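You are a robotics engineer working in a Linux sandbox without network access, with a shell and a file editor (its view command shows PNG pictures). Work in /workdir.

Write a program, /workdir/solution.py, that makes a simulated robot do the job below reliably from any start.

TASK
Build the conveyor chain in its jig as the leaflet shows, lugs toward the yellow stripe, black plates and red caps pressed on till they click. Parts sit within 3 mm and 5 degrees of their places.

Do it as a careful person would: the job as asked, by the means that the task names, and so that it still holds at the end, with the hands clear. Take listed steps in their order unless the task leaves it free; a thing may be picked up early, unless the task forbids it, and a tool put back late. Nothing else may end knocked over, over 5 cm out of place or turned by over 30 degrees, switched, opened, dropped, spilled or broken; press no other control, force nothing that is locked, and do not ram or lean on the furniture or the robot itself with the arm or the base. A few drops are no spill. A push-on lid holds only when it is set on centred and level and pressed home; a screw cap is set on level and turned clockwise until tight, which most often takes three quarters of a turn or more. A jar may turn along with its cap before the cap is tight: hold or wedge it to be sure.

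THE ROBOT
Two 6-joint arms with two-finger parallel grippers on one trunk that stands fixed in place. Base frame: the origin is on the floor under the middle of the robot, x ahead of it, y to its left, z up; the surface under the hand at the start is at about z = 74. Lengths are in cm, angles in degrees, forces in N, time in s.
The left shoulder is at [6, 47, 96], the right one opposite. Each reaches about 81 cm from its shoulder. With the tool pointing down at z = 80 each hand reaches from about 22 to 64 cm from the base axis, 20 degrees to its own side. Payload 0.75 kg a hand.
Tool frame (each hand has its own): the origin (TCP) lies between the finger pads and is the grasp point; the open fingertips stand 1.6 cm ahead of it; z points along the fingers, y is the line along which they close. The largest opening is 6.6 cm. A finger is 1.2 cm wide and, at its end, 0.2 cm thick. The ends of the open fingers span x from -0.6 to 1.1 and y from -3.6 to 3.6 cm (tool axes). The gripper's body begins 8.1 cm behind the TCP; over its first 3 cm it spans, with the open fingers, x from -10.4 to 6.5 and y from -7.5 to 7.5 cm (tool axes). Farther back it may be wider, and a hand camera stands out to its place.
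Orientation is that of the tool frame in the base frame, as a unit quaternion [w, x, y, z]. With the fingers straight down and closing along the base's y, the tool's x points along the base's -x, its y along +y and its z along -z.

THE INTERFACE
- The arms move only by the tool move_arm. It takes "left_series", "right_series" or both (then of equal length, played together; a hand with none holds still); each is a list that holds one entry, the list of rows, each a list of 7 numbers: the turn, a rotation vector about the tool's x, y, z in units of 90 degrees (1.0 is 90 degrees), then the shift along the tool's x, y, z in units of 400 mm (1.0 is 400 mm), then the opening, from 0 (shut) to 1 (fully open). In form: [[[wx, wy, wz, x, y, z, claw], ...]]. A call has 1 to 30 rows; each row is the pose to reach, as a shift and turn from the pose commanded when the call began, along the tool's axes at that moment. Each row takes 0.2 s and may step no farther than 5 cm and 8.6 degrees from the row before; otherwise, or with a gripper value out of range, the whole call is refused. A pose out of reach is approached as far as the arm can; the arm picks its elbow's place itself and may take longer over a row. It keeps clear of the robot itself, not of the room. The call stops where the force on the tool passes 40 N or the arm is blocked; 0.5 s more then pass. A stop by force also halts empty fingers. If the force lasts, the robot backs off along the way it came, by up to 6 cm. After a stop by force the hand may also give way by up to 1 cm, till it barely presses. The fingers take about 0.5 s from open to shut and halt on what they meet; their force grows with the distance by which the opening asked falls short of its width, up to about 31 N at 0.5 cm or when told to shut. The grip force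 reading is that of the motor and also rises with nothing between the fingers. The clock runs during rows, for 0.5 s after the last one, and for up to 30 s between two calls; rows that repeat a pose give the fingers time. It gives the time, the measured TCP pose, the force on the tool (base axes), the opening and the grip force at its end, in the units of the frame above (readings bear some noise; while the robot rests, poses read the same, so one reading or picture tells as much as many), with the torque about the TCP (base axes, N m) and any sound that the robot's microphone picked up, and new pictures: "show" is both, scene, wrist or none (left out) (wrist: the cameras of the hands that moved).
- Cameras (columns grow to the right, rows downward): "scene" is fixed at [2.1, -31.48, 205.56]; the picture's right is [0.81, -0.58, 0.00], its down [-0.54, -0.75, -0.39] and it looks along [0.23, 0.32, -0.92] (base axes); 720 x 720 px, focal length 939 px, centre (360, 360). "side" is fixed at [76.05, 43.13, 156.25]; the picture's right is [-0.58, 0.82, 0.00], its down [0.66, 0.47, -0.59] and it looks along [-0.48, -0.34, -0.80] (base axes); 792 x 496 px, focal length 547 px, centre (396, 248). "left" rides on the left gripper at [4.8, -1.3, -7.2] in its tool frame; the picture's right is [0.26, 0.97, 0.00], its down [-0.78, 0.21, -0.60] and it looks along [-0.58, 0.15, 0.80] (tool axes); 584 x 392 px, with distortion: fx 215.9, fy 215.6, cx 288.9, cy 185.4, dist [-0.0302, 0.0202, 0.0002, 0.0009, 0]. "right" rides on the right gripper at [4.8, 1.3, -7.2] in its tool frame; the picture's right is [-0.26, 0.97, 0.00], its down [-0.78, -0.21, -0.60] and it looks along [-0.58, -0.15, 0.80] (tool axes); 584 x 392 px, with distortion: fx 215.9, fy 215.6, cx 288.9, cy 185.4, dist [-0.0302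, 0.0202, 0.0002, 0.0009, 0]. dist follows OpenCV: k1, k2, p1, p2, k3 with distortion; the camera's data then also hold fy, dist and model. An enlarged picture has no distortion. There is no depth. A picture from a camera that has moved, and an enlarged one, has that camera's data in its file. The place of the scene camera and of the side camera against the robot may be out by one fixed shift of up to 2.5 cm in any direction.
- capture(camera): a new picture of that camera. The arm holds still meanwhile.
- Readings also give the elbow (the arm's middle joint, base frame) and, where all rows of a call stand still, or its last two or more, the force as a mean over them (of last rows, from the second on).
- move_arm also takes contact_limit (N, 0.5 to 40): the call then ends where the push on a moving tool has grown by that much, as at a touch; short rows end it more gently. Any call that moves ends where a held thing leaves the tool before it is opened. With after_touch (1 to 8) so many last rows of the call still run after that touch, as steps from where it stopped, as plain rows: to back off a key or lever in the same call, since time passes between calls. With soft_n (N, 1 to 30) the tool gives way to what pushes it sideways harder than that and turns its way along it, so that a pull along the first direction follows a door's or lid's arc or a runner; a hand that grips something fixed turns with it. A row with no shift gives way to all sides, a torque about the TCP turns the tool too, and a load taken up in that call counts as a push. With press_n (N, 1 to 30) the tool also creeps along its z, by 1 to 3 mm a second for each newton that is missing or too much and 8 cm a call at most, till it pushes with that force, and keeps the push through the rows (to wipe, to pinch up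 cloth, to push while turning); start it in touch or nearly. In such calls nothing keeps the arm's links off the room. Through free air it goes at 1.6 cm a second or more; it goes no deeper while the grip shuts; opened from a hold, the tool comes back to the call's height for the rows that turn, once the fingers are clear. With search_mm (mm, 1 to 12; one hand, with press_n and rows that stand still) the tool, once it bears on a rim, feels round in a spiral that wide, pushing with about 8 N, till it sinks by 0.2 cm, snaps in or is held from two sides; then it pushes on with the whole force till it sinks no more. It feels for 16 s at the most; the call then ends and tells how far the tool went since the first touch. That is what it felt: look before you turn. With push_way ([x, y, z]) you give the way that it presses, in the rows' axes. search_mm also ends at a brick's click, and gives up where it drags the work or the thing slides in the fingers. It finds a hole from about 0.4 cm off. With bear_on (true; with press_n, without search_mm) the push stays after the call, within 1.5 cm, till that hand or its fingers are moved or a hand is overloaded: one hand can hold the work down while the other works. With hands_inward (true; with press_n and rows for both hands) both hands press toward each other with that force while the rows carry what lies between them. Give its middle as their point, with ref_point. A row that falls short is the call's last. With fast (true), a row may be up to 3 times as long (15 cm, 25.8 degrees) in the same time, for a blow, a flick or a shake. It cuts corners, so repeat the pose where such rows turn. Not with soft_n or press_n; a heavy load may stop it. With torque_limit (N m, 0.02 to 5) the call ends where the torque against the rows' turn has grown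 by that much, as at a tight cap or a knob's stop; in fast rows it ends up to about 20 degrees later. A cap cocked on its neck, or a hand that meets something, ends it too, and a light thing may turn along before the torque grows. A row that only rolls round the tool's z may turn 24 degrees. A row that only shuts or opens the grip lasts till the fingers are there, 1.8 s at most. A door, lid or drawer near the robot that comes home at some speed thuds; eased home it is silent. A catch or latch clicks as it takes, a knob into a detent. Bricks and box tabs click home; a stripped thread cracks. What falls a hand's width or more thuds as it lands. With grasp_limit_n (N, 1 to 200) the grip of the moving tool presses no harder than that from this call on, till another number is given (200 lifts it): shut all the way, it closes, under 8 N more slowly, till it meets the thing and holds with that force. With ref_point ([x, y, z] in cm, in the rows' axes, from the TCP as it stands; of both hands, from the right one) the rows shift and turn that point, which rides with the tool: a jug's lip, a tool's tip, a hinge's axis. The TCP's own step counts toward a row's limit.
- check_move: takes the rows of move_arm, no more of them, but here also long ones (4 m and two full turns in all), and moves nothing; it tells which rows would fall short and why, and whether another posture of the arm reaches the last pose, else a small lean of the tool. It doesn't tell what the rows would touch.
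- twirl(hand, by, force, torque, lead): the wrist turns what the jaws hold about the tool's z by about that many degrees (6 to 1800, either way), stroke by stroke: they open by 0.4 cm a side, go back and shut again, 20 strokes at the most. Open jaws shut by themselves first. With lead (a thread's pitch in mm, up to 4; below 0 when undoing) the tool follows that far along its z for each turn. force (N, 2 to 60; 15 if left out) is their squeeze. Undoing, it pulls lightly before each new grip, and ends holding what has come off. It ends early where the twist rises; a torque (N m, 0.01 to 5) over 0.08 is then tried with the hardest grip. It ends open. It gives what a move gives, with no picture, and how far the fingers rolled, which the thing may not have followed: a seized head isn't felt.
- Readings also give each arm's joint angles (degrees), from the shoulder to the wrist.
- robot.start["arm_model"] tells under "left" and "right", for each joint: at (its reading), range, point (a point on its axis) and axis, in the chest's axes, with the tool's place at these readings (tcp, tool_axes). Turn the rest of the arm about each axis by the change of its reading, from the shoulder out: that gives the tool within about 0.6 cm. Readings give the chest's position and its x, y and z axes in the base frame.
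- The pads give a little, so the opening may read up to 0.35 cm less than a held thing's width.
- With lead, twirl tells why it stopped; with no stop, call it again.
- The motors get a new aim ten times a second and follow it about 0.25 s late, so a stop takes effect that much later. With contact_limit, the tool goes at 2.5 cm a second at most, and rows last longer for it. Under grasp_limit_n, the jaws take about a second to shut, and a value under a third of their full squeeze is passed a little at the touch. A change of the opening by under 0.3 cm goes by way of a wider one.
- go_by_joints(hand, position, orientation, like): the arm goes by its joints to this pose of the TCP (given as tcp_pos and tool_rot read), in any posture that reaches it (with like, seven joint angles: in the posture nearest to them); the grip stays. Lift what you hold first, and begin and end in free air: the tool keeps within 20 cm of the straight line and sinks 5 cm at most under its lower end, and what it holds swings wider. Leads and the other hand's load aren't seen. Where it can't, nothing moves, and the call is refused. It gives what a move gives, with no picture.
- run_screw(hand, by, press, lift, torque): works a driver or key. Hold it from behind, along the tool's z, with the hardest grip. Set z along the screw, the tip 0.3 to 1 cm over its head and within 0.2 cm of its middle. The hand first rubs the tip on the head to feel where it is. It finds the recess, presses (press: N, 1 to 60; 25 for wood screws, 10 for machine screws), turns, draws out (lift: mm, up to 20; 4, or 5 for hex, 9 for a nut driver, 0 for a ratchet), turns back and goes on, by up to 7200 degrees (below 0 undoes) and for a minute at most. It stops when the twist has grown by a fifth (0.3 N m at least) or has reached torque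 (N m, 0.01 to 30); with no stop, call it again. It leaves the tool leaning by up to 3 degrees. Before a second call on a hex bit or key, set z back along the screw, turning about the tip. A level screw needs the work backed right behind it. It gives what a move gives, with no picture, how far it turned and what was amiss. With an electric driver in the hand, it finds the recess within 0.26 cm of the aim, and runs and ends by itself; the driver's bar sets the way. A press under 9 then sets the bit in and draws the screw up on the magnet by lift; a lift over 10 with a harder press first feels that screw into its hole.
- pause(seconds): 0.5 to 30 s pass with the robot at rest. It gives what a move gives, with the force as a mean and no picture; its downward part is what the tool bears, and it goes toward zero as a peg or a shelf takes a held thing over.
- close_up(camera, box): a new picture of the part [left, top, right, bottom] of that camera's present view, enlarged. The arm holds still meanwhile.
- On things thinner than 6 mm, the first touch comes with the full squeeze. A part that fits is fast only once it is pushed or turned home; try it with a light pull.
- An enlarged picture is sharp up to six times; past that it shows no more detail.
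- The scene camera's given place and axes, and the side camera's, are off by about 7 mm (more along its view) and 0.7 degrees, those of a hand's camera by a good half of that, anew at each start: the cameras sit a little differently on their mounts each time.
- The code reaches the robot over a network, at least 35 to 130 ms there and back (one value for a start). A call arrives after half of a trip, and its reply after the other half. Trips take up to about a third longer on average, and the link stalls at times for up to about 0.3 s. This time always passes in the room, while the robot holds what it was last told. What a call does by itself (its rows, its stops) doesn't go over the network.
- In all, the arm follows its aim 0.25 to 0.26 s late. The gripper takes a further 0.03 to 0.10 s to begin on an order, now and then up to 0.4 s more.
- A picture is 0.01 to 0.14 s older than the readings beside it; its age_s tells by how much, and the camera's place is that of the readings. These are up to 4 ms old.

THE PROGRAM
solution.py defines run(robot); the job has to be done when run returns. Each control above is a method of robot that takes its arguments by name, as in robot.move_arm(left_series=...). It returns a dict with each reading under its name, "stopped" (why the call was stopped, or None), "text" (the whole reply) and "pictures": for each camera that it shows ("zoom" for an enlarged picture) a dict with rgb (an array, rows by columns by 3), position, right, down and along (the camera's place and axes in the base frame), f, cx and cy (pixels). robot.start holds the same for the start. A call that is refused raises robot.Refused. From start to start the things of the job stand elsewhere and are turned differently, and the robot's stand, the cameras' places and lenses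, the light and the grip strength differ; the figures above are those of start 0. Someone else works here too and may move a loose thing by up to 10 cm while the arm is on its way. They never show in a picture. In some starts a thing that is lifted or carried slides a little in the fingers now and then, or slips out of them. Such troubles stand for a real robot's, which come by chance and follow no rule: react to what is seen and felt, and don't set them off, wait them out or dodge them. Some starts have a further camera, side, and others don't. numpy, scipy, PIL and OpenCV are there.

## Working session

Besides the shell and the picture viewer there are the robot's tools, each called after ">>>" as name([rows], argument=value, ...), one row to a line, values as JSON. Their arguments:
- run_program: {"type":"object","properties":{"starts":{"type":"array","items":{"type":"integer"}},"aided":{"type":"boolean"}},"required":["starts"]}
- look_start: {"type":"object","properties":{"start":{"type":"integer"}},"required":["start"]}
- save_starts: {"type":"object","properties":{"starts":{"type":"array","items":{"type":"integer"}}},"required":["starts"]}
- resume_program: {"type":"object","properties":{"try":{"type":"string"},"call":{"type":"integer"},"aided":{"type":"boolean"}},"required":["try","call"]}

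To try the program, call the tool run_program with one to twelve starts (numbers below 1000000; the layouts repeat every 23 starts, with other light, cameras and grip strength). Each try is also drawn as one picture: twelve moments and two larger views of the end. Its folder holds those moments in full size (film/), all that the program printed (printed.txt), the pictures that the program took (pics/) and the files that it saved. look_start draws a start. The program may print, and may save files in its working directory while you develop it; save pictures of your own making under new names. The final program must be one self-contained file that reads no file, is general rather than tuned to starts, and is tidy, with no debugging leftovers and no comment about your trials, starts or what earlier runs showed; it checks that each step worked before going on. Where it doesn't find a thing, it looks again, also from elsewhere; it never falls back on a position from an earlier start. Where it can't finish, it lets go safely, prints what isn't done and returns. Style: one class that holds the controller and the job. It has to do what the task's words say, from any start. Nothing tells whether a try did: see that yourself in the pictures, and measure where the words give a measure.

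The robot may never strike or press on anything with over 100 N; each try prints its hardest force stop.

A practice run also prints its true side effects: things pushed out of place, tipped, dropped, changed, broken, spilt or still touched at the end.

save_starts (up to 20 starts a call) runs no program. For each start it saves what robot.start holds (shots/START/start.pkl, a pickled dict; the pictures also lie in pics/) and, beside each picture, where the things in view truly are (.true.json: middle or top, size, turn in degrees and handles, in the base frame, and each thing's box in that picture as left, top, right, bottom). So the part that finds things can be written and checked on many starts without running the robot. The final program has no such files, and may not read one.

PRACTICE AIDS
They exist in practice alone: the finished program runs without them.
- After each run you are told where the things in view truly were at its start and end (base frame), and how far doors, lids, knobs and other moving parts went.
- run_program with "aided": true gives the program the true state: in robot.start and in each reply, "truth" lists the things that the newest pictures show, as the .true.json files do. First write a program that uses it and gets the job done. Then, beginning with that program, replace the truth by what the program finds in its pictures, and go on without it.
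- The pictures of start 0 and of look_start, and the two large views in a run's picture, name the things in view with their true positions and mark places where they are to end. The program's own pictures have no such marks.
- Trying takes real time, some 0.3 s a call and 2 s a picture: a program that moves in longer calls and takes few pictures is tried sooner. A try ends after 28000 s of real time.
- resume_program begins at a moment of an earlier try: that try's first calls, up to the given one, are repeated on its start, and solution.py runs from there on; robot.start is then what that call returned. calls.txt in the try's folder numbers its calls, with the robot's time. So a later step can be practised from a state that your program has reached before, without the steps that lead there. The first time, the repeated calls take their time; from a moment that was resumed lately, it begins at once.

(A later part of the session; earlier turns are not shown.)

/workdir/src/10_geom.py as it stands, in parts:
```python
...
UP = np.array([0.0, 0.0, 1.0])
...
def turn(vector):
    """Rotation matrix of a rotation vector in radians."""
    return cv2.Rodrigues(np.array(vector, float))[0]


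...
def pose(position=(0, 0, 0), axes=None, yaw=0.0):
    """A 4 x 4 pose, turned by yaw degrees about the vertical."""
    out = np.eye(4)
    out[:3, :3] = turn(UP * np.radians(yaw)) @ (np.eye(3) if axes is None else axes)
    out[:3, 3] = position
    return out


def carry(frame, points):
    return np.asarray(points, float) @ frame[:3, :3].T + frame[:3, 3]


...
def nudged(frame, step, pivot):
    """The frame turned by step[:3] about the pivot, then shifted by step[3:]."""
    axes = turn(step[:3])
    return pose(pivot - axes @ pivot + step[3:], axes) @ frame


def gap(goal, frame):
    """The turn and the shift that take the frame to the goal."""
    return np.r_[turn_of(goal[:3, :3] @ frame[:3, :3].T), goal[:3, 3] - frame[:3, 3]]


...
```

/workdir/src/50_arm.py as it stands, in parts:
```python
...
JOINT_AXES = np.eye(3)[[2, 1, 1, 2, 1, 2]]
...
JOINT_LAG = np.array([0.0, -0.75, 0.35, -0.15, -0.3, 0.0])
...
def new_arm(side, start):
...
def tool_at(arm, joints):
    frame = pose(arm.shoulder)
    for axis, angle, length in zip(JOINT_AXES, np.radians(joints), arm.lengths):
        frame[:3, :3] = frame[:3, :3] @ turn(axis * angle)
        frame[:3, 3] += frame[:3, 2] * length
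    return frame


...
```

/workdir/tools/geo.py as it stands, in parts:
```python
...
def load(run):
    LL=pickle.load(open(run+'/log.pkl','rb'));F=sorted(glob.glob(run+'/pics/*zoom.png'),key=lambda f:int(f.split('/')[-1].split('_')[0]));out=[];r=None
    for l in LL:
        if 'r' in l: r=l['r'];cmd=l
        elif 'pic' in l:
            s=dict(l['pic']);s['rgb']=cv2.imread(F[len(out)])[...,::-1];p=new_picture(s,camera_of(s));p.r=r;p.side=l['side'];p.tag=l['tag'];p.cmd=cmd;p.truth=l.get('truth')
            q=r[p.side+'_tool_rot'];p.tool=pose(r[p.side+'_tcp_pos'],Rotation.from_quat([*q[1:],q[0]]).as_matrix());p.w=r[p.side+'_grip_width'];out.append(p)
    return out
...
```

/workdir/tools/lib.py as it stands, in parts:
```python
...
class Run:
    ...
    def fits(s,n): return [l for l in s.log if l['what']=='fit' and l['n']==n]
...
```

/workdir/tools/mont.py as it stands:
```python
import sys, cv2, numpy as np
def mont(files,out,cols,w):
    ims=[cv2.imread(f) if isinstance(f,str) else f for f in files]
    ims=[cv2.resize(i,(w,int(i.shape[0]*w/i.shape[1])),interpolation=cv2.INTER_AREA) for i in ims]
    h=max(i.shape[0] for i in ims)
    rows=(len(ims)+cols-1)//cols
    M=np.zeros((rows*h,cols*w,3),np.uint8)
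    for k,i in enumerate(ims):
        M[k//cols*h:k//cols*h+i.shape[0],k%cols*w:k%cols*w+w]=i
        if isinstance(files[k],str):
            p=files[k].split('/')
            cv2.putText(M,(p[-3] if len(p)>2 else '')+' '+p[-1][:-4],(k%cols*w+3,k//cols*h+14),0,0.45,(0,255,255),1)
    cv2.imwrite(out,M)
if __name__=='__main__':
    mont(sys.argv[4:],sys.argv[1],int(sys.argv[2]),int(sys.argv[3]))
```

```bash
cd /workdir && cat tools/lib.py | head -50 && cat > tmp/a1.py <<'EOF'
exec(open('/workdir/tools/lib.py').read())
np.set_printoptions(suppress=True,precision=2,linewidth=160)
ALL=[]
for s in range(1,9):
    L=[l for l in pickle.load(open(f'runs/018_start{s}/log.pkl','rb')) if l['what']=='move']
    st=pickle.load(open(f'shots/{s}/start.pkl','rb')); arms={k:new_arm(k,st) for k in('left','right')}
    D=[]
    for a,b in zip(L,L[1:]):
        if 'settle' in a['who'] and 'settle' in b['who'] and norm(a['q']-b['q'])<3 and norm(a['q0']-a['q'])<30:
            arm=arms[a['side']]
            g=[gap(tool_at(arm,l['q']),tool_at(arm,l['c'])) for l in(a,b)]
            d=g[1]-g[0]; w=np.radians(a['q'][0]);R=turn([0,0,-w])
            sg=np.array([-1,1,1,-1,1,-1])
            dj=(b['J']*sg-b['c'])-(a['J']*sg-a['c'])
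            D.append(np.r_[np.degrees(R@d[:3]),R@d[3:],dj]/2**.5)
    D=np.array(D);ALL.append(D);print(s,len(D),1.48*np.median(abs(D),0))
D=np.vstack(ALL);D=D[(abs(D)<1).all(1)];print(D.std(0));print(np.corrcoef(D[:,6:].T))
for k in (3,4,5):print(np.histogram(D[:,k]*2**.5,np.arange(-.41,.42,.02))[0])
EOF
python3 tmp/a1.py
```

```text
import pickle,glob,sys,time,json,os
for f in sorted(glob.glob('/workdir/src/*.py')): exec(compile(open(f).read(),f,'exec')) if not os.path.basename(f)[0] in '6789' else None
exec(''.join(open(f).read() for f in sorted(glob.glob('/workdir/src/[6-9]*.py'))))
sys.path.insert(0,'/workdir/tools')
from mont import mont
np.set_printoptions(suppress=True,linewidth=200,precision=2)
def fmt(T): return '(%.2f %.2f %.2f y%.1f t%.1f)' % (*T[:3, 3], yaw_of(T), tilt_of(T))
def fg(g): return '<%.1f %.1f %.1f | %.2f %.2f %.2f>' % (*np.degrees(g[:3]), *g[3:])
class Run:
    def __init__(s,name):
        s.dir=glob.glob('/workdir/runs/'+name.replace(':','_start')+('' if ':' in name else '*'))[0];s.log=pickle.load(open(s.dir+'/log.pkl','rb'))
        F=sorted(glob.glob(s.dir+'/pics/*zoom.png'),key=lambda f:int(f.split('/')[-1].split('_')[0]));P=[l for l in s.log if l['what']=='pic']
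        if len(F)!=len(P): print('pics',len(F),'logged',len(P))
        s.pics={l['n']:dict(l,file=f) for l,f in zip(P,F)}
        for l in P:
            f=s.dir+'/p%d.jpg'%l['n']
            if os.path.exists(f): s.pics[l['n']]=dict(l,file=f)
    def pic(s,n):
        l=s.pics[n];p=new_picture(dict(rgb=cv2.imread(l['file'])[...,::-1],f=l['f'],cx=l['centre'][0]+.5,cy=l['centre'][1]+.5),l['camera']);p.l=l;p.n=n;p.tool=l['camera']@inv(l['eye']);return p
    def fits(s,n): return [l for l in s.log if l['what']=='fit' and l['n']==n]
def draw(p,items,hiders=(),s=1.5,im=None):
    if im is None: im=cv2.resize(np.clip(p.rgb,0,255).astype(np.uint8)[...,::-1],None,fx=s,fy=s,interpolation=cv2.INTER_CUBIC)
    for sh,T in items:
        v=visible_edges(sh,T,p,hiders)
        if not len(v.index): continue
        o,w=edges_near(p,v,3);h=(w*np.exp(-.5*(o/1.1)**2)).max(1)
        for u,k in zip(v.pixels,h): cv2.circle(im,tuple(int(round(x*16)) for x in (u+.5)*s-.5),16,(0,255,255) if k>.4 else (255,0,255),-1,cv2.LINE_AA,4)
    return im
def label(im,t,at=(4,22),c=(0,255,255),k=.7): cv2.putText(im,t,tuple(map(int,at)),0,k,(0,0,0),4);cv2.putText(im,t,tuple(map(int,at)),0,k,c,1,cv2.LINE_AA);return im
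def calib(build,par,free,pics,Ts,doubt,hid=None,its=(10,8,6,4,3,3,2,2),sig=0.3):
    """build(par[,pic]) -> shape; each picture has its own pose with prior covariance doubt"""
    par=dict(par);p0=dict(par);Ts=list(Ts);G=list(Ts);n=len(free);W=inv(doubt)
    for width in its:
        H=np.zeros((n+6*len(pics),)*2);g=np.zeros(len(H));sc=[];cache={}
        for i,(p,T) in enumerate(zip(pics,Ts)):
            a=(p.key,) if build.__code__.co_argcount>1 else ()
            if a not in cache: cache[a]=(build(SimpleNamespace(**par),*a),[build(SimpleNamespace(**{**par,k:par[k]+1e-5}),*a) for k in free])
            sh,shs=cache[a]
            v=visible_edges(sh,T,p,hid[i] if hid else ());o,w=edges_near(p,v,max(width,3));eye=carry(inv(T),p.camera[:3,3])
            Jp=np.array([((project(p,carry(T,all_edges(s2,eye)[0][v.index]))-v.pixels)*v.normals).sum(1)/1e-5 for s2 in shs]).T
            Jp[np.abs(Jp)>1000]=0
            Jm=np.c_[Jp,edge_rates(p,v,T[:3,3])];vt=w**2*np.exp(-.5*(o/(width/2.2))**2);vt/=vt.sum(1,keepdims=True)+.15
            ix=np.r_[np.arange(n),n+6*i+np.arange(6)];H[np.ix_(ix,ix)]+=Jm.T@(Jm*vt.sum(1)[:,None]);g[ix]+=Jm.T@(vt*o).sum(1)
            H[np.ix_(ix[n:],ix[n:])]+=W;g[ix[n:]]-=W@gap(T,G[i])
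            sc.append((w*np.exp(-.5*(o/1.1)**2)).max(1).mean())
        H[range(n),range(n)]+=1/sig**2;g[:n]-=np.array([par[k]-p0[k] for k in free])/sig**2
        d=np.linalg.solve(H,g)
        for k,x in zip(free,d): par[k]+=x
        Ts=[nudged(T,d[n+6*i:n+6*i+6],T[:3,3]) for i,T in enumerate(Ts)]
    sd=np.sqrt(np.diag(inv(H)))
1 40 [0.16 0.12 0.12 0.07 0.05 0.08 0.12 0.12 0.22 0.17 0.16 0.23]
2 39 [0.1  0.12 0.17 0.05 0.06 0.09 0.08 0.14 0.19 0.16 0.17 0.24]
3 59 [0.12 0.19 0.12 0.07 0.04 0.09 0.05 0.1  0.19 0.18 0.21 0.2 ]
4 69 [0.12 0.13 0.14 0.06 0.05 0.07 0.1  0.14 0.27 0.33 0.19 0.3 ]
5 94 [0.11 0.13 0.07 0.06 0.07 0.07 0.13 0.15 0.24 0.14 0.2  0.23]
6 167 [0.14 0.15 0.11 0.07 0.05 0.08 0.07 0.12 0.21 0.15 0.19 0.17]
7 49 [0.16 0.15 0.07 0.04 0.03 0.06 0.09 0.08 0.19 0.21 0.24 0.24]
8 23 [0.11 0.12 0.14 0.05 0.06 0.04 0.13 0.1  0.16 0.15 0.16 0.25]
[0.13 0.15 0.12 0.07 0.05 0.09 0.1  0.13 0.23 0.22 0.2  0.23]
[[ 1.    0.02  0.1  -0.31 -0.09  0.54]
 [ 0.02  1.   -0.65 -0.06  0.43  0.1 ]
 [ 0.1  -0.65  1.   -0.04 -0.76  0.01]
 [-0.31 -0.06 -0.04  1.    0.06 -0.7 ]
 [-0.09  0.43 -0.76  0.06  1.   -0.04]
 [ 0.54  0.1   0.01 -0.7  -0.04  1.  ]]
[ 0  0  0  0  0  0  1  2  1  4  4  9  6 15 17 19 30 33 48 55 50 48 39 26 35 25 16 16 10  7  3  2  0  2  0  1  2  1  0  1  0]
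[ 0  0  0  0  0  0  0  0  1  3  1  7  2 11  9 26 19 39 50 48 55 68 64 44 30 21 10  5  4  6  2  0  2  0  1  0  0  0  0  0  0]
[ 1  1  1  2  2  5  4  2  2  7  4  4 12 16 20 18 17 35 48 42 30 51 37 29 23 15 25 19  6 13  6  5  3  3  4  4  2  2  1  0  0]
```

```bash
cd /workdir && ./lg 018:7 1 60 'swing|set_open|identify' | sed 's/locate<look_at_jig<//; s/<prepare//;s/<work//' | cut -c1-125 | head -40; grep -E "FOUND (lug|tray)" runs/018_start7/log.txt; ./lg 018:7 263 277 'miss|set_open' | cut -c1-130; tail -3 runs/018_start7/log.txt | cut -c1-150
```

```text
[4] fit other find_fingers<calibrate s=0.97 n=208 (-0.58 0.47 0.52 y-0.2 t0.3) <0.1 0.3 -0.2 | -0.58 0.47 0.52>
[6] fit other find_fingers<calibrate s=0.97 n=205 (-0.53 0.48 0.41 y-0.2 t0.3) <-0.0 0.0 -0.0 | 0.05 0.01 -0.11>
[9] fit jig find_jig<calibrate s=0.78 n=639 (41.34 8.73 75.41 y-90.2 t1.9) <-0.5 1.9 1.2 | 0.34 0.06 -0.59>
[9] fit jig find_jig<calibrate s=0.78 n=639 (41.34 8.73 75.41 y-90.2 t2.0) <-0.0 0.0 -0.0 | -0.00 0.00 0.00>
[11] fit jig calibrate s=0.79 n=633 (41.17 8.74 76.02 y-90.3 t0.2) <0.1 0.2 -0.1 | 0.17 0.08 0.02>
[13] fit jig calibrate s=0.78 n=321 (40.99 8.64 76.04 y-90.3 t0.1) <0.0 0.1 -0.1 | -0.01 -0.03 0.04>
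[15] fit jig calibrate s=0.85 n=493 (41.06 8.66 75.94 y-90.2 t0.3) <-0.3 0.1 0.1 | 0.06 -0.01 -0.06>
[17] fit jig calibrate s=0.74 n=371 (40.96 8.79 76.15 y-90.1 t0.6) <0.4 0.5 0.1 | -0.04 0.12 0.15>
[105] FOUND lug plate (46.78 -14.52 74.00 y-20.8 t0.0)
[105] FOUND tray (44.27 -23.83 74.00 y3.7 t0.0)
[105] FOUND lug plate (39.94 -24.03 75.14 y-86.4 t0.0)
[105] FOUND tray (46.89 41.61 74.53 y-8.4 t0.0)
[263] fit bush link sight<check_seat<insert s=0.44 n=233 (40.95 -1.28 76.07 y90.1 t4.8) <2.1 -4.8 -0.6 | 0.12 0.34 0.01>
[263] fit bush link sight<check_seat<insert s=0.59 n=245 (40.98 -1.23 76.12 y90.0 t0.5) <-0.0 0.4 -0.5 | 0.02 0.03 0.19>
[263] fit bush link sight<check_seat<insert s=0.61 n=244 (40.98 -1.23 76.12 y90.0 t0.5) <0.0 -0.1 -0.0 | 0.01 0.00 0.00>
[263] SEATED bush link [4, 5] (-0.27 0.02 0.12 y-179.7 t0.0) 
[263] PLAN roller [0] left cost 0.5 (49.72 24.63 74.00 y-0.0 t0.0) tool (49.72 24.63 75.90 y20.0 t0.0) w 2.86 1.6 True (41.05 21.3
[264] l swing<travel<approach 23 (49.62 19.93 86.54 y-20.6 t1.1) lag [ 0.1 -1.6 0.7 -0. -0.6 -0.1] F [9.3, -5.9, -1.6] w 6.59
[265] l swing<travel<approach 7 (50.13 24.79 83.06 y20.4 t0.4) lag [-0.1 0.3 0.6 0.3 -0.6 -0.3] F [1.4, 0.1, 1.7] w 6.59
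[266] fit roller sight<approach<advance s=0.02 n=133 (49.85 24.50 74.00 y-0.0 t0.0) <-0.0 0.0 0.0 | 0.13 -0.13 -0.00>
[266] fit roller sight<approach<advance s=0.06 n=134 (50.03 25.50 74.09 y0.4 t3.1) <-0.1 -0.1 -0.0 | 0.02 0.00 -0.14>
[266] fit roller sight<approach<advance s=0.06 n=134 (50.04 25.50 74.10 y0.4 t3.1) <-0.1 -0.1 -0.0 | 0.01 0.00 0.02>
[267] l swing<travel<scan 7 (44.86 24.52 106.18 y-0.2 t0.3) lag [-0.1 -1.4 -0.1 0.2 -0.2 0.2] F [0.9, -1.0, -3.0] w 6.59
[269] fit roller identify<scan<look_for s=0.95 n=137 (47.65 26.44 74.22 y-0.0 t0.3) <0.3 -0.0 0.0 | 0.13 -0.09 0.22>
[269] fit roller identify<scan<look_for s=0.95 n=137 (47.65 26.44 74.22 y-0.0 t0.3) <0.0 0.0 0.0 | -0.00 0.00 0.00>
[270] fit roller identify<scan<look_for s=0.95 n=139 (51.43 10.70 74.09 y0.0 t0.3) <0.3 0.1 0.0 | 0.11 -0.03 0.09>
[270] fit roller identify<scan<look_for s=0.95 n=139 (51.43 10.70 74.09 y0.0 t0.3) <0.0 0.0 0.0 | -0.00 0.00 0.00>
[271] fit bush link identify<scan<look_for s=0.32 n=293 (47.67 36.70 74.41 y40.1 t6.5) <-1.1 -6.4 -2.7 | 0.08 -0.06 0.41>
[271] fit bush link identify<scan<look_for s=0.32 n=294 (47.68 36.71 74.36 y39.9 t7.5) <-0.2 -1.0 -0.2 | 0.01 0.01 -0.05>
[271] fit black plate identify<scan<look_for s=0.84 n=123 (47.62 36.63 74.64 y40.3 t2.7) <2.7 -0.1 -2.3 | 0.03 -0.12 0.64>
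[271] fit black plate identify<scan<look_for s=0.84 n=124 (47.61 36.63 74.66 y40.3 t3.6) <0.8 0.8 0.1 | -0.01 -0.00 0.02>
[272] fit bush link identify<scan<look_for s=0.29 n=295 (37.25 37.63 74.62 y71.1 t3.3) <1.5 -3.0 0.0 | 0.03 -0.13 0.62>
[272] fit bush link identify<scan<look_for s=0.30 n=295 (37.24 37.65 74.55 y71.0 t4.3) <0.9 -0.6 -0.2 | -0.01 0.03 -0.07>
[272] fit black plate identify<scan<look_for s=0.78 n=123 (37.23 37.66 74.52 y71.0 t3.5) <3.4 0.9 0.0 | 0.01 -0.09 0.52>
[272] fit black plate identify<scan<look_for s=0.78 n=122 (37.23 37.67 74.51 y71.0 t3.9) <0.3 0.2 -0.0 | -0.00 0.00 -0.01>
[273] fit lug plate identify<scan<look_for s=0.35 n=167 (38.54 25.16 73.30 y-90.4 t0.5) <0.5 0.1 -0.4 | -0.05 -0.22 -0.70>
[273] fit lug plate identify<scan<look_for s=0.37 n=172 (38.54 25.19 73.17 y-90.4 t4.8) <4.3 0.1 -0.0 | -0.00 0.03 -0.14>
[273] fit lug plate identify<scan<look_for s=0.35 n=141 (38.54 25.16 73.32 y89.7 t0.4) <-0.2 0.4 -0.3 | -0.05 -0.22 -0.68>
[273] fit lug plate identify<scan<look_for s=0.35 n=144 (38.53 25.16 73.26 y89.7 t1.9) <-0.4 1.4 -0.0 | -0.01 0.01 -0.05>
[274] fit lug plate identify<scan<look_for s=0.14 n=172 (47.60 40.27 72.66 y-18.3 t5.2) <-4.8 2.1 0.7 | 0.39 0.64 -1.34>
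[274] fit lug plate identify<scan<look_for s=0.18 n=172 (47.65 40.20 72.64 y-19.9 t12.7) <-7.5 1.4 -1.6 | 0.04 -0.08 -0.01>
[274] fit lug plate identify<scan<look_for s=0.19 n=169 (47.60 40.23 72.69 y161.1 t8.0) <-7.6 2.6 0.0 | 0.38 0.60 -1.31>
[274] fit lug plate identify<scan<look_for s=0.20 n=169 (47.75 40.43 72.12 y160.1 t9.1) <-1.3 -0.9 -1.0 | 0.16 0.20 -0.57>
[274] PLAN roller [0] left cost 0.4 (47.65 26.44 74.00 y-0.0 t0.0) tool (47.65 26.44 75.90 y20.0 t0.0) w 2.86 1.6 True (41.05 21.3
[275] l swing<travel<approach 7 (47.53 26.27 82.89 y20.2 t0.4) lag [ 0.1 0.4 0.2 0.2 -0.1 0.2] F [1.1, -0.3, 3.4] w 6.59
[276] fit roller sight<approach<advance s=0.01 n=134 (47.57 26.47 73.98 y-0.0 t0.0) <-0.0 -0.0 -0.0 | -0.08 0.03 -0.02>
[276] fit roller sight<approach<advance s=0.62 n=135 (49.18 25.90 73.98 y-1.0 t2.7) <0.9 0.8 0.0 | 0.51 0.00 -0.21>
[276] fit roller sight<approach<advance s=0.88 n=136 (49.19 25.92 73.91 y-1.0 t1.0) <0.5 1.6 -0.0 | 0.01 0.02 -0.07>
[276] PLAN roller [0] left cost 0.5 (49.19 25.92 73.91 y-1.0 t0.0) tool (49.19 25.92 75.81 y19.0 t0.0) w 2.86 1.6 True (41.05 21.3
[277] l swing<travel<approach 4 (49.06 25.67 82.88 y19.1 t0.5) lag [ 0.1 0.2 0.7 0.4 -0.7 0.1] F [0.9, -1.0, 2.8] w 6.59
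[644]   fit black plate sight<check_seat<insert s=0.87 n=122 (41.05 -1.52 77.95 y-90.3 t1.6) <-0.0 -0.6 -0.1 | 0.08 0.14 0.03>
[644] SEATED black plate [4, 5] (0.03 0.09 -0.05 y-0.0 t0.0) click
[645] l swing<park<work 14 (32.18 40.03 98.43 y0.0 t1.1) lag [ 0.  -0.6  0.4  0.5  0.3 -0.3] F [4.7, 0.1, -0.6] w 6.59
```

```bash
cd /workdir && grep -E 'find_fingers|find_jig<cal|look_at_jig<calib' runs/018_start7/log.txt | grep fit | tail -9 | sed 's/locate<look_at_jig<//; s/<prepare//;s/<work//' | cut -c1-125; for s in 1 2 3 4 5 6 7 8; do grep 'fit other find_fingers' runs/018_start$s/log.txt | awk '{printf "%s %s %s %s %s | ", $1,$5,$7,$8,$9} END{print ""}'; done; cat > tmp/a2.py <<'EOF'
exec(open('/workdir/tools/lib.py').read())
R=Run('018:7');ns=[n for n,l in R.pics.items() if l['side']=='left']
for n in ns[:12]+ns[12::25]: l=R.pics[n];e=l['errors'];print(n,np.degrees(e[:9]).round(1),e[9:15],np.degrees(e[15:18]),e[18:])
EOF
python3 tmp/a2.py
```

```text
[17]   fit jig calibrate s=0.74 n=371 (40.96 8.79 76.15 y-90.1 t0.6) <0.4 0.5 0.1 | -0.04 0.12 0.15>
[62]   fit other find_fingers<calibrate s=0.91 n=208 (-0.12 0.14 0.31 y0.2 t0.4) <-0.1 0.4 0.2 | -0.12 0.14 0.31>
[64]   fit other find_fingers<calibrate s=0.87 n=200 (-0.07 0.12 0.17 y0.2 t0.5) <0.0 0.1 0.0 | 0.06 -0.02 -0.13>
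[67]   fit jig find_jig<calibrate s=0.75 n=640 (43.18 10.64 76.15 y-91.8 t3.4) <2.3 -2.6 -0.4 | -0.16 -0.36 0.15>
[67]   fit jig find_jig<calibrate s=0.75 n=640 (43.18 10.64 76.15 y-91.8 t3.6) <0.0 -0.2 0.0 | 0.00 -0.00 -0.00>
[69]   fit jig calibrate s=0.79 n=634 (41.20 8.58 76.00 y-90.0 t0.6) <-0.1 0.6 0.3 | 0.20 -0.09 0.00>
[71]   fit jig calibrate s=0.79 n=308 (41.12 8.66 76.11 y-90.2 t0.3) <-0.3 -0.1 0.1 | 0.12 -0.00 0.11>
[73]   fit jig calibrate s=0.82 n=441 (41.12 8.64 75.99 y-90.4 t0.9) <0.4 -0.8 -0.1 | 0.12 -0.02 -0.01>
[75]   fit jig calibrate s=0.75 n=376 (40.96 8.89 76.19 y-90.1 t0.1) <0.0 0.1 0.1 | -0.04 0.22 0.19>
[4] s=0.94 (-0.02 -0.25 0.36 | [6] s=0.97 (-0.04 -0.26 0.43 | [46] s=0.80 (-0.08 -0.00 0.75 | [48] s=0.89 (-0.04 -0.02 0.63 | 
[4] s=0.97 (0.19 0.22 -0.15 | [6] s=0.98 (0.18 0.21 -0.12 | [55] s=0.90 (0.46 -0.00 -1.01 | [57] s=0.96 (0.46 -0.00 -1.00 | 
[4] s=0.96 (0.31 0.42 0.02 | [6] s=0.98 (0.33 0.42 -0.02 | [51] s=0.78 (0.27 0.06 0.26 | [53] s=0.85 (0.27 0.06 0.27 | 
[4] s=0.97 (0.44 -0.07 -0.54 | [6] s=0.98 (0.45 -0.07 -0.57 | [54] s=0.87 (-0.08 0.34 0.55 | [56] s=0.93 (-0.07 0.34 0.52 | 
[4] s=0.95 (-0.06 -0.01 -0.07 | [6] s=0.96 (0.01 0.00 -0.23 | [53] s=0.75 (-0.25 0.20 0.50 | [55] s=0.83 (-0.39 0.25 0.81 | 
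[4] s=0.97 (0.15 0.02 -0.49 | [6] s=0.98 (0.17 0.02 -0.52 | [51] s=0.82 (-0.52 -0.25 0.25 | [53] s=0.97 (-0.49 -0.26 0.18 | 
[4] s=0.97 (-0.58 0.47 0.52 | [6] s=0.97 (-0.53 0.48 0.41 | [62] s=0.91 (-0.12 0.14 0.31 | [64] s=0.87 (-0.07 0.12 0.17 | 
[4] s=0.97 (0.29 0.31 -0.33 | [6] s=0.96 (0.35 0.32 -0.48 | [56] s=0.74 (0.31 0.01 -0.47 | [58] s=0.91 (0.31 0.02 -0.45 | 
62 [0. 0. 0. 0. 0. 0. 0. 0. 0.] [0.3 0.  0.  0.  0.  0. ] [0. 0. 0.] [0. 0. 0.]
64 [0. 0. 0. 0. 0. 0. 0. 0. 0.] [0.3 0.  0.  0.  0.  0. ] [0. 0. 0.] [0. 0. 0.]
67 [0. 0. 0. 0. 0. 0. 0. 0. 0.] [0.3 0.  0.  0.  0.  0. ] [0. 0. 0.] [0. 0. 0.]
69 [ 0.6 -0.  -0.  -3.4 -0.  -1.3  0.1  0.1 -0. ] [ 0.3  -0.   -0.   -0.42 -0.61  0.07] [-0.01  0.01  0.01] [-0. -0.  0.]
71 [ 0.7 -0.   0.1 -2.9 -0.4 -1.1  0.1  0.  -0. ] [ 0.3  -0.    0.   -1.   -0.66  0.1 ] [-0.   -0.01 -0.  ] [-0.01  0.    0.  ]
73 [ 0.9 -0.1  0.1 -2.9 -0.2 -0.9  0.1 -0.1 -0. ] [ 0.31  0.02  0.   -1.05 -0.87  0.05] [ 0.  0. -0.] [-0. -0. -0.]
75 [ 1.  -0.1  0.1 -3.2  0.2 -0.7  0.3 -0.3 -0. ] [ 0.33  0.01  0.   -0.87 -0.93  0.09] [-0.    0.01  0.  ] [-0.  0.  0.]
77 [ 0.8 -0.2 -0.  -3.2  0.4 -0.9  0.3 -0.3 -0. ] [ 0.31  0.08  0.   -0.76 -0.84 -0.13] [-0. -0. -0.] [ 0. -0. -0.]
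78 [ 0.8 -0.2 -0.  -3.2  0.4 -0.9  0.3 -0.3 -0. ] [ 0.31  0.08  0.   -0.76 -0.84 -0.13] [-0. -0. -0.] [ 0. -0. -0.]
79 [ 0.8 -0.2 -0.  -3.2  0.4 -0.9  0.3 -0.3 -0. ] [ 0.31  0.08  0.   -0.76 -0.84 -0.13] [-0. -0. -0.] [ 0. -0. -0.]
80 [ 0.8 -0.2 -0.  -3.2  0.4 -0.9  0.3 -0.3 -0. ] [ 0.31  0.08  0.   -0.76 -0.84 -0.13] [-0. -0. -0.] [ 0. -0. -0.]
81 [ 0.8 -0.2 -0.  -3.2  0.4 -0.9  0.3 -0.3 -0. ] [ 0.31  0.08  0.   -0.76 -0.84 -0.13] [-0. -0. -0.] [ 0. -0. -0.]
82 [ 0.8 -0.2 -0.  -3.2  0.4 -0.9  0.3 -0.3 -0. ] [ 0.31  0.08  0.   -0.76 -0.84 -0.13] [-0. -0. -0.] [ 0. -0. -0.]
124 [ 1.9 -1.1 -1.7 -2.9  2.6  0.1  0.3  0.1 -0. ] [ 0.15 -0.01  0.39 -1.77 -1.34 -1.34] [ 0.05 -0.25 -0.07] [-0.16  0.06  0.09]
237 [ 4.1 -0.8 -2.5 -2.6  2.7  2.1  0.   0.1  0.1] [ 0.12 -0.04  0.44 -3.5  -2.54 -1.37] [-0. -0. -0.] [-0. -0.  0.]
295 [ 6.  -0.5 -4.5 -2.5  4.3  3.8 -0.1  0.2  0.4] [ 0.05  0.02  0.28 -5.   -3.53 -2.18] [ 0.32 -0.09  0.01] [0.52 0.07 0.19]
363 [ 5.6 -0.2 -4.4 -2.6  3.9  3.4  0.1  0.3  0.3] [ 0.1   0.    0.29 -4.71 -3.22 -1.84] [-0.5  -0.17  0.07] [ 0.17 -0.11  0.1 ]
418 [ 5.3  0.  -3.8 -2.5  3.   3.2  0.2  0.3  0.3] [ 0.15  0.02  0.25 -4.55 -3.07 -1.41] [-0. -0. -0.] [-0. -0.  0.]
482 [ 4.2  0.3 -3.  -2.6  1.8  2.1  0.4  0.3  0.4] [ 0.23  0.03  0.19 -3.97 -2.41 -0.88] [-0.67  0.41 -0.58] [-0.41  0.02  0.02]
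603 [ 4.1  0.3 -3.  -2.6  1.9  2.   0.4  0.3  0.4] [ 0.25 -0.    0.16 -3.88 -2.34 -0.91] [-0.49  0.33  0.01] [-0.22  0.06 -0.05]
```

```bash
cd /workdir && cat > tmp/a3.py <<'EOF'
exec(open('/workdir/tools/lib.py').read())
from scipy.optimize import least_squares
TJ={1:(47.2,4.65),2:(42.2,9.65),3:(47.2,4.65),4:(47.2,4.65),5:(42.2,9.65),6:(47.2,9.68),7:(42.2,9.68),8:(42.2,9.68)}
DATA={}
for s in range(1,9):
    R=Run('018:%d'%s);st=pickle.load(open(f'shots/{s}/start.pkl','rb'));J=pose((*TJ[s],76),yaw=-90)
    for side in('left','right'):
        arm=new_arm(side,st);D=[]
        for n,l in R.pics.items():
            f=[x for x in R.fits(n) if x['name']=='jig']
            if l['side']!=side or not f or 'enter' in l['who'] or 'press' in l['who']: continue
            f=max(f,key=lambda x:x['score'])
            if f['score']<.6: continue
            if D and norm(D[-1][1]-l['joints'])<8: D.pop()
            D.append((n,l['joints'],J@inv(f['pose'])@l['camera']));eye=l['eye']
        DATA[s,side]=(arm,D,eye)
        def res(x,raw=False):
            E=arm.mount@nudged(np.eye(4),x[6:12],np.zeros(3))
            r=np.array([gap(C,tool_at(arm,q+x[:6])@E) for n,q,C in D])*[57.3,57.3,57.3,1,1,1]
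            return r if raw else np.r_[(r/[.2,.2,.2,.08,.08,.08]).ravel(),x[:6]/2.5,x[6:9]*57.3/.4,x[9:12]/.4]
        x=least_squares(res,np.zeros(12)).x;E=arm.mount@nudged(np.eye(4),x[6:12],np.zeros(3))
        print(s,side[0],len(D),x[:6].round(1),(x[6:9]*57.3).round(1),'fingers at',(E@inv(eye))[:3,3],'rms',res(x,1).std(0),res(x,1).mean(0)[3:])
pickle.dump(DATA,open('tmp/caldata.pkl','wb'))
EOF
python3 tmp/a3.py
```

```text
1 l 10 [ 0.2 -0.1  0.6 -1.4 -1.3 -2.2] [ 0.  -0.1 -0.1] fingers at [ 0.16  0.03 -0.29] rms [0.19 0.31 0.08 0.09 0.09 0.07] [-0.01  0.01 -0.  ]
1 r 6 [ 0.1  0.   0.4  0.1 -1.   2.3] [-0. -0.  0.] fingers at [ 0.29  0.06 -0.07] rms [0.12 0.11 0.07 0.04 0.03 0.02] [0. 0. 0.]
2 l 9 [-0.8  0.5  0.1  1.4 -1.2 -1.5] [-0. -0. -0.] fingers at [ 0.25  0.07 -0.54] rms [0.18 0.44 0.1  0.17 0.06 0.1 ] [ 0.01 -0.02  0.  ]
2 r 5 [ 0.2  1.7 -2.5 -1.6  2.4 -0.4] [ 0.1 -0.2 -0.2] fingers at [ 0.22  0.05 -0.21] rms [0.19 0.15 0.06 0.1  0.09 0.02] [0.01 0.01 0.  ]
3 l 20 [-0.  -0.2  0.8 -0.3 -1.6 -4.8] [-0.2 -0.2 -0.3] fingers at [ 0.4  -0.02 -0.09] rms [0.14 0.2  0.06 0.06 0.06 0.04] [-0. -0.  0.]
3 r 7 [-1.9  1.  -1.4  4.   2.  -0.5] [ 0.  -0.2 -0.1] fingers at [ 0.26 -0.06 -0.5 ] rms [0.26 0.18 0.13 0.11 0.12 0.07] [ 0.02  0.01 -0.  ]
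4 l 12 [ 0.5 -0.9  1.8 -2.4 -2.4  2.4] [ 0.2 -0.3 -0.1] fingers at [ 0.33 -0.06 -0.17] rms [0.2  0.33 0.19 0.12 0.1  0.1 ] [-0.02  0.04 -0.01]
4 r 9 [ 0.7 -1.   2.3 -0.2 -3.3  1.8] [-0.5  0.1  0.1] fingers at [ 0.27  0.02 -0.26] rms [0.13 0.3  0.14 0.08 0.08 0.1 ] [-0.01 -0.02 -0.  ]
5 l 16 [ 0.7  0.5 -0.6 -1.6  0.4  1. ] [ 0.3 -0.5 -0.3] fingers at [ 0.39  0.03 -0.18] rms [0.17 0.41 0.08 0.15 0.06 0.1 ] [ 0.01 -0.02  0.01]
5 r 5 [-0.3  1.8 -2.7 -0.7  2.7  2.5] [ 0.  -0.3 -0.2] fingers at [ 0.2  -0.04 -0.24] rms [0.14 0.14 0.09 0.1  0.06 0.05] [0.01 0.01 0.  ]
6 l 26 [-0.6 -2.3  3.9 -1.3 -5.4  1.7] [-0.1 -0.1 -0. ] fingers at [0.15 0.06 0.11] rms [0.45 0.7  0.39 0.25 0.22 0.36] [-0.05  0.03 -0.03]
6 r 8 [-0.1  0.4 -0.1 -0.1 -0.4 -2.5] [ 0.   0.  -0.1] fingers at [ 0.28  0.05 -0.32] rms [0.15 0.3  0.06 0.07 0.04 0.05] [ 0.01  0.   -0.  ]
7 l 17 [ 1.  -0.3  0.9 -2.8 -1.2 -1.1] [-0.2 -0.3 -0.2] fingers at [ 0.23  0.05 -0.26] rms [0.29 0.55 0.13 0.17 0.11 0.08] [-0.  0.  0.]
7 r 8 [ 1.2 -0.3  0.7 -2.  -2.1  1. ] [-0.   0.1  0.1] fingers at [ 0.26  0.07 -0.19] rms [0.17 0.24 0.07 0.1  0.04 0.06] [-0. -0.  0.]
8 l 8 [-0.8  0.7 -0.2  1.1 -1.1 -3. ] [ 0.3 -0.2 -0.3] fingers at [ 0.41  0.1  -0.53] rms [0.26 0.54 0.1  0.14 0.08 0.09] [ 0.01 -0.01  0.  ]
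8 r 6 [ 0.6 -0.7  1.4  0.2 -3.3  2.6] [ 0.3 -0.1  0.1] fingers at [ 0.28  0.   -0.17] rms [0.09 0.09 0.1  0.04 0.05 0.06] [-0.01 -0.01 -0.  ]
```

```bash
cd /workdir && cat > tmp/a4.py <<'EOF'
exec(open('/workdir/tools/lib.py').read())
DATA=pickle.load(open('tmp/caldata.pkl','rb'))
def frames(arm,q):
    F=pose(arm.shoulder);P=[];A=[]
    for axis,angle,length in zip(JOINT_AXES,np.radians(q),arm.lengths):
        P.append(F[:3,3].copy());A.append(F[:3,:3]@axis);F[:3,:3]=F[:3,:3]@turn(axis*angle);F[:3,3]+=F[:3,2]*length
    return np.array(P),np.array(A),F
def torques(arm,q):
    P,A,F=frames(arm,q)
    M=[(1,.8,P[1]+.7*(P[2]-P[1])),(2,.7,P[2]+.55*(P[3]-P[2])),(5,.9,carry(F,(0.7,0,-11)))]
    return np.array([sum(np.cross(c-P[j],-UP*m*9.8)@A[j] for k,m,c in M if k>=j) for j in range(6)])/100
rows={}
for key,(arm,D,eye) in DATA.items():
    if key==(6,'left'): D=[d for d in D if d[0]<800]
    x=np.zeros(12)
    def f(x,q): return tool_at(arm,q+x[:6])@arm.mount@nudged(np.eye(4),x[6:12]*([1/57.3]*3+[1]*3),np.zeros(3))
    W=np.array([57.3/.12]*3+[1/.05]*3)
    for it in range(3):
        Jm=np.array([[gap(f(x+1e-3*e,q),f(x,q))*1e3*W for e in np.eye(12)] for n,q,C in D]).transpose(0,2,1);r=np.array([gap(C,f(x,q))*W for n,q,C in D])
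        pr=1/np.array([2.5]*6+[.4]*6)**2;A=Jm.reshape(-1,12);y=r.ravel()+A@x
        x=np.linalg.solve(A.T@A+np.diag(pr),A.T@y)
    rows[key]=(Jm,y,np.array([q for n,q,C in D]),np.array([torques(arm,q) for n,q,C in D]),[d[0] for d in D])
def test(name,feat,sd,show=0):
    tot=0;X=[];Rs=[]
    for key,(Jm,y,Q,T,ns) in rows.items():
        F=feat(Q,T);A=np.concatenate([Jm]+[Jm[:,:,j:j+1]*v[:,None,None] for j,v in F],2).reshape(len(y),-1)
        pr=1/np.array([2.5]*6+[.4]*6+list(np.ones(len(F))*sd))**2;H=A.T@A+np.diag(pr);x=np.linalg.solve(H,A.T@y);r=y-A@x
        tot+=r@r+pr@x**2+np.linalg.slogdet(H)[1]-np.log(pr).sum();X.append(x);Rs.append(r.reshape(-1,6))
        if show: print(key,x[:6].round(1),x[12:],(DATA[key][0].mount@pose(x[9:12])@inv(DATA[key][2]))[:3,3],'%.2f'%r.std())
    X=np.array(X);print(name,'%.0f'%tot,np.vstack(Rs).std(0),X.mean(0)[12:],X.std(0)[12:])
test('none',lambda Q,T:[],1)
for j in range(6): test('gain%d'%j,lambda Q,T:[(j,(Q[:,j]-Q[:,j].mean())/100)],2)
for j in range(1,6): test('flex%d'%j,lambda Q,T:[(j,T[:,j])],2)
for j in (3,4,5): test('lash%d'%j,lambda Q,T:[(j,np.tanh(T[:,j]/.1))],2)
test('flex',lambda Q,T:[(j,T[:,j]) for j in (1,2,3,4)],2,1)
EOF
python3 tmp/a4.py
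```

```text
none 6227 [1.67 3.28 1.5  2.58 1.95 1.68] [] []
gain0 6161 [1.66 3.28 1.53 2.43 1.88 1.72] [-0.77] [0.71]
gain1 6125 [1.62 3.24 1.51 2.53 1.98 1.5 ] [-0.43] [0.62]
gain2 6197 [1.65 3.31 1.51 2.51 1.94 1.58] [0.39] [0.82]
gain3 6134 [1.82 3.18 1.27 2.6  1.93 1.66] [0.84] [1.26]
gain4 6091 [1.74 3.   1.61 2.65 1.85 1.67] [1.06] [0.4]
gain5 6316 [1.67 3.28 1.46 2.58 1.94 1.67] [0.02] [0.05]
flex1 6195 [1.61 3.27 1.51 2.52 1.98 1.45] [-0.05] [0.08]
flex2 6254 [1.64 3.31 1.5  2.52 1.96 1.63] [-0.25] [0.22]
flex3 6152 [1.78 3.17 1.33 2.61 1.94 1.66] [-0.58] [1.18]
flex4 6118 [1.56 3.19 1.51 2.56 1.97 1.67] [-1.42] [0.81]
flex5 6225 [1.67 3.28 1.5  2.58 1.95 1.68] [0.07] [0.77]
lash3 6214 [1.77 3.17 1.35 2.62 1.94 1.67] [-0.07] [0.22]
lash4 6142 [1.55 3.18 1.5  2.57 1.99 1.66] [-0.53] [0.56]
lash5 6222 [1.67 3.27 1.46 2.58 1.95 1.68] [-0.29] [1.17]
(1, 'left') [ 0.2  0.1  1.3 -1.5 -1.4 -2.2] [-0.   -0.2  -1.05 -2.07] [ 0.17  0.05 -0.52] 1.49
(1, 'right') [ 0.1  0.1 -0.1  0.  -0.9  2.3] [-0.    0.14  0.2  -1.07] [ 0.3   0.07 -0.12] 0.69
(2, 'left') [-0.8  2.   0.8  1.4 -1.4 -1.5] [-0.17 -0.19 -1.68 -0.16] [ 0.25  0.09 -0.68] 2.16
(2, 'right') [ 0.2  2.3 -1.5 -1.7  2.4 -0.4] [-0.06 -0.27 -0.93 -0.61] [ 0.19  0.07 -0.34] 1.31
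(3, 'left') [-0.  -0.   0.2 -0.3 -1.6 -4.8] [-0.02  0.17  0.13 -0.5 ] [ 0.43  0.02 -0.09] 1.13
(3, 'right') [-1.9  2.1 -0.9  4.1  2.1 -0.5] [-0.1  -0.16 -0.43 -1.53] [ 0.26 -0.04 -0.69] 1.77
(4, 'left') [ 0.5 -0.6  1.8 -2.4 -2.4  2.4] [-0.02 -0.02 -0.15 -1.89] [ 0.32 -0.01 -0.27] 2.08
(4, 'right') [ 0.7 -2.   2.4 -0.2 -3.   1.8] [ 0.11 -0.04 -0.87 -1.86] [ 0.32  0.02 -0.25] 1.56
(5, 'left') [ 0.7  2.  -1.1 -1.6  0.2  1.1] [-0.17  0.16  0.25 -1.44] [ 0.39  0.11 -0.4 ] 2.05
(5, 'right') [-0.3  2.7 -1.8 -0.7  2.7  2.5] [-0.08 -0.23 -0.59 -0.51] [ 0.19 -0.01 -0.35] 1.20
(6, 'left') [-0.6 -2.1  3.  -1.3 -5.2  1.7] [-0.03  0.17  1.16  0.21] [0.23 0.11 0.2 ] 3.48
(6, 'right') [-0.1  1.  -0.8 -0.2 -0.1 -2.5] [-0.04  0.16 -1.68 -1.44] [ 0.27  0.04 -0.44] 1.28
(7, 'left') [ 1.   0.8  0.1 -2.8 -1.4 -1.1] [-0.11  0.24 -0.16 -1.1 ] [ 0.25  0.09 -0.39] 2.74
(7, 'right') [ 1.2  0.4  2.2 -2.  -2.2  1. ] [-0.05 -0.42 -1.7  -0.51] [ 0.25  0.05 -0.35] 1.26
(8, 'left') [-0.8  2.6 -0.9  1.1 -1.4 -3. ] [-0.22  0.23  0.36 -3.28] [ 0.37  0.13 -0.77] 2.34
(8, 'right') [ 0.7 -1.1  1.3  0.2 -3.1  2.7] [ 0.04  0.05  0.57 -1.58] [ 0.25  0.   -0.14] 0.67
flex 6094 [1.66 3.06 1.34 2.54 1.96 1.46] [-0.06 -0.01 -0.41 -1.21] [0.08 0.2  0.83 0.84]
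```

```bash
cd /workdir && cat > tmp/a5.py <<'EOF'
s=open('tmp/a4.py').read();exec(s[:s.index('def test')])
for key in ((7,'left'),(6,'left')):
    Jm,y,Q,T,ns=rows[key];R=Run('018:%d'%key[0]);A=Jm.reshape(len(y),-1);pr=1/np.array([2.5]*6+[.4]*6)**2
    x=np.linalg.solve(A.T@A+np.diag(pr),A.T@y);r=(y-A@x).reshape(-1,6)
    for n,q,t,a,Jn in zip(ns,Q,T,r,Jm):
        m=[l for l in R.log if l['what']=='move' and l['n']<n and 'set_op' not in l['who']][-1]
        print(n,R.pics[n]['who'][:10],q.round(),a*([.12]*3+[.05]*3),'dq',np.linalg.solve(Jn[:,:6],a).round(1),''.join('+' if v>0 else '-' for v in m['c']-m['q']-JOINT_LAG))
EOF
python3 tmp/a5.py | sed 's/  */ /g'
```

```text
67 find_jig<c [-50. 42. 42. 0. 92. -50.] [0.09 0.7 0.14 0.33 0.04 0.14] dq [ 0.4 0.8 -1.5 -0.5 1.2 0.2] ++-++-
69 look_at_ji [-45. 39. 66. 3. 75. -43.] [ 0.18 -0. 0.12 -0. -0. 0.06] dq [-0. -0. -0.1 0.1 0.2 -0.2] +-++-+
71 look_at_ji [-38. 38. 79. 3. 64. -76.] [ 0.52 0.27 0.03 0.09 -0.15 -0.04] dq [-0.2 0.5 -0.8 0.3 0.8 -0.3] +-++--
73 look_at_ji [-50. 57. 44. 3. 79. 2.] [-0.26 0.86 0.17 0.13 0.23 0.11] dq [ 0.5 -0.1 0. -0.8 0.4 0.5] -+-+-+
75 look_at_ji [-40. 39. 76. 4. 64. 101.] [-0.04 1.27 0.08 0.41 -0.06 -0.23] dq [ 0.5 1.1 -1.6 -1. 1.4 0.8] +-++-+
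121 watch_seat [-42. 51. 72. 1. 58. 141.] [ 0.23 0.18 -0.1 0.01 -0.1 -0. ] dq [-0.1 0.2 -0.4 0.1 0.5 -0. ] +++--+
189 watch_seat [-33. 44. 78. -2. 65. -29.] [-0.11 -0.7 -0.14 -0.26 0.1 -0.1 ] dq [-0.2 -0.6 1.2 0.3 -1.2 -0.1] +++-++
217 watch_seat [-47. 48. 71. 9. 58. 132.] [-0.04 -0.62 -0. -0.14 0.06 0.04] dq [-0.2 -0.4 0.8 0.6 -0.8 -0.5] +++--+
250 watch_seat [-54. 63. 42. 8. 71. 127.] [ 0.17 -0.28 0.1 -0.12 -0.04 0.04] dq [-0.2 -0.1 0.2 0.4 -0.1 -0.4] +++--+
331 watch_seat [-35. 42. 86. 2. 54. 118.] [ 0.26 -0.32 -0.18 -0.02 -0.05 -0.01] dq [-0.2 -0. 0.1 0.5 -0.2 -0.3] +++-++
361 watch_seat [ -35. 42. 85. 3. 55. -124.] [-0.59 -0.24 0.09 -0.05 0.12 -0. ] dq [ 0.2 -0.3 0.7 -0.4 -0.9 0.3] +++--+
390 watch_seat [-44. 43. 80. 12. 54. -77.] [ 0.24 -0.44 0.16 -0.06 -0.08 -0.06] dq [-0.3 -0. 0.1 0.6 -0.2 -0.8] +++++-
437 watch_seat [-45. 46. 77. 5. 50. -14.] [ 0.34 -0.03 0.1 -0.03 -0.12 0.07] dq [-0.2 0.1 -0.3 0.4 0.5 -0.5] +++--+
469 watch_seat [-53. 50. 70. 17. 49. -50.] [-0.04 -0.19 -0.05 -0.03 -0.07 0.03] dq [-0.1 -0. -0. 0.2 -0.1 -0.2] ++--++
561 watch_seat [ -40. 47. 75. 8. 66. -130.] [-0.28 0.27 0.16 0.07 0.05 -0.02] dq [ 0.2 0.1 -0.1 -0.4 0. 0.3] ++++-+
593 watch_seat [-46. 50. 65. -4. 60. 50.] [-0.47 -0.17 -0.17 -0.14 0.19 -0.01] dq [ 0.1 -0.6 1.2 -0.4 -0.9 0.5] ++---+
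633 watch_seat [-51. 61. 48. -8. 59. 46.] [-0.19 -0.85 -0.23 -0.25 -0.12 0.02] dq [-0.4 -0.6 1. 0.5 -1.2 -0.2] +++--+
56 find_jig<c [-51. 43. 41. 1. 93. -50.] [-0.16 0.55 0.26 0.18 -0. 0.38] dq [ 0.3 0.5 -1.4 -0.5 1.2 -0. ] +++--+
58 look_at_ji [-40. 49. 50. 2. 85. -45.] [-0.04 0.27 0.21 -0.04 0.03 0.11] dq [ 0.1 -0.1 -0. -0.2 0.3 -0.1] -++-++
60 look_at_ji [-33. 46. 64. 2. 74. -78.] [ 0.26 0.9 0.21 0.3 -0.06 0.11] dq [ 0.2 0.8 -1.6 -0.3 1.7 0.1] +-+---
62 look_at_ji [-45. 56. 47. 2. 73. -0.] [-0.16 0.61 0.14 0. 0.09 0.07] dq [ 0.2 -0. -0.1 -0.6 0.4 0.2] ++--++
64 look_at_ji [-36. 48. 61. 3. 74. 99.] [ 0.13 0.83 0.17 0.28 0.07 -0.06] dq [ 0.3 0.7 -1.2 -0.4 1.3 0.4] +-+-++
106 watch_seat [-38. 59. 56. 2. 69. 139.] [-0.06 0.23 0.05 -0.02 0.08 -0.14] dq [ 0.1 0. 0.1 -0.2 -0.1 0.1] +++--+
139 watch_seat [-53. 61. 60. 35. 48. -76.] [ 0.59 -0.45 1.39 -0.07 -0.46 -0.14] dq [-0.6 0.9 -1.4 0.9 1.8 -1.9] +++--+
184 watch_seat [-30. 51. 66. -0. 70. -36.] [-0.11 -0.2 0. -0.1 0.12 -0.13] dq [ 0.1 -0.2 0.7 0. -0.7 0.1] +--++-
218 watch_seat [-41. 57. 54. 6. 70. 134.] [-0.04 -0. 0.15 -0.03 0.1 0.01] dq [ 0.1 -0.2 0.3 -0. -0.2 -0.1] +--+--
275 watch_seat [-51. 68. 35. 16. 71. 122.] [ 0.09 0.11 0.43 -0.2 0.15 0.01] dq [-0.1 -0.5 0.9 0.1 -0.1 -0.6] -++---
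308 watch_seat [-31. 49. 71. 3. 63. 137.] [ 0. 0.2 -0.01 0.14 0.12 -0.11] dq [ 0.2 0.2 -0.3 -0.1 0.2 0.3] +++--+
334 watch_seat [-26. 46. 76. -27. 56. 78.] [-0.28 -0.84 -0.46 -0.06 0.13 -0.14] dq [ 0.1 -0.4 1. -0.5 -1.1 1.3] -++--+
340 watch_seat [-24. 48. 78. -37. 53. 87.] [-0.4 -1.09 -0.58 -0.08 0.14 -0.18] dq [ 0.1 -0.4 1.1 -1. -1.2 2.1] +++--+
344 watch_seat [-25. 47. 78. -33. 53. 84.] [-0.34 -1.07 -0.55 -0.07 0.12 -0.16] dq [ 0. -0.4 1.1 -0.7 -1.3 1.8] +++--+
398 watch_seat [-47. 51. 69. 28. 53. -76.] [ 0.07 -0.39 0.5 -0.07 -0.33 -0.04] dq [-0.4 0.3 -0.4 0.6 0.4 -1.2] -++--+
571 watch_seat [ -33. 52. 65. 2. 68. -125.] [-0.26 -0.22 -0.12 -0.01 0.04 -0. ] dq [ 0.1 -0.1 0.3 -0.1 -0.5 0.2] +++--+
601 watch_seat [ -39. 60. 50. -5. 69. -129.] [-0.34 -0.75 0.03 -0.28 0.1 -0.04] dq [-0.2 -0.9 1.9 0.2 -1.8 -0.1] +++--+
631 watch_seat [ -42. 69. 37. -21. 63. -126.] [-0.39 -0.92 -0.21 -0.42 0.26 -0.04] dq [-0.1 -1.6 3.4 -0.3 -2.6 1.2] --+--+
685 watch_seat [ -35. 61. 47. 1. 77. -127.] [-0.11 -0.23 0.26 -0.18 0.04 0. ] dq [-0.1 -0.5 1.1 0. -0.8 -0.4] +++--+
732 watch_seat [ -39. 68. 33. -12. 73. -128.] [-0.2 -0.59 0.03 -0.41 0.32 -0.06] dq [-0.1 -1.9 3.8 0. -2.5 0.5] +-+--+
757 watch_seat [-35. 48. 71. 2. 57. -8.] [ 0.03 -0.55 0.01 -0.19 -0.08 -0.14] dq [-0.3 -0.2 0.7 0.5 -0.9 -0.6] -++--+
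792 watch_seat [-48. 51. 70. 30. 53. 103.] [ 0.2 -0.73 0.49 -0.16 -0.21 0.05] dq [-0.5 0.2 -0.2 1.1 0.3 -1.6] -++-+-
```

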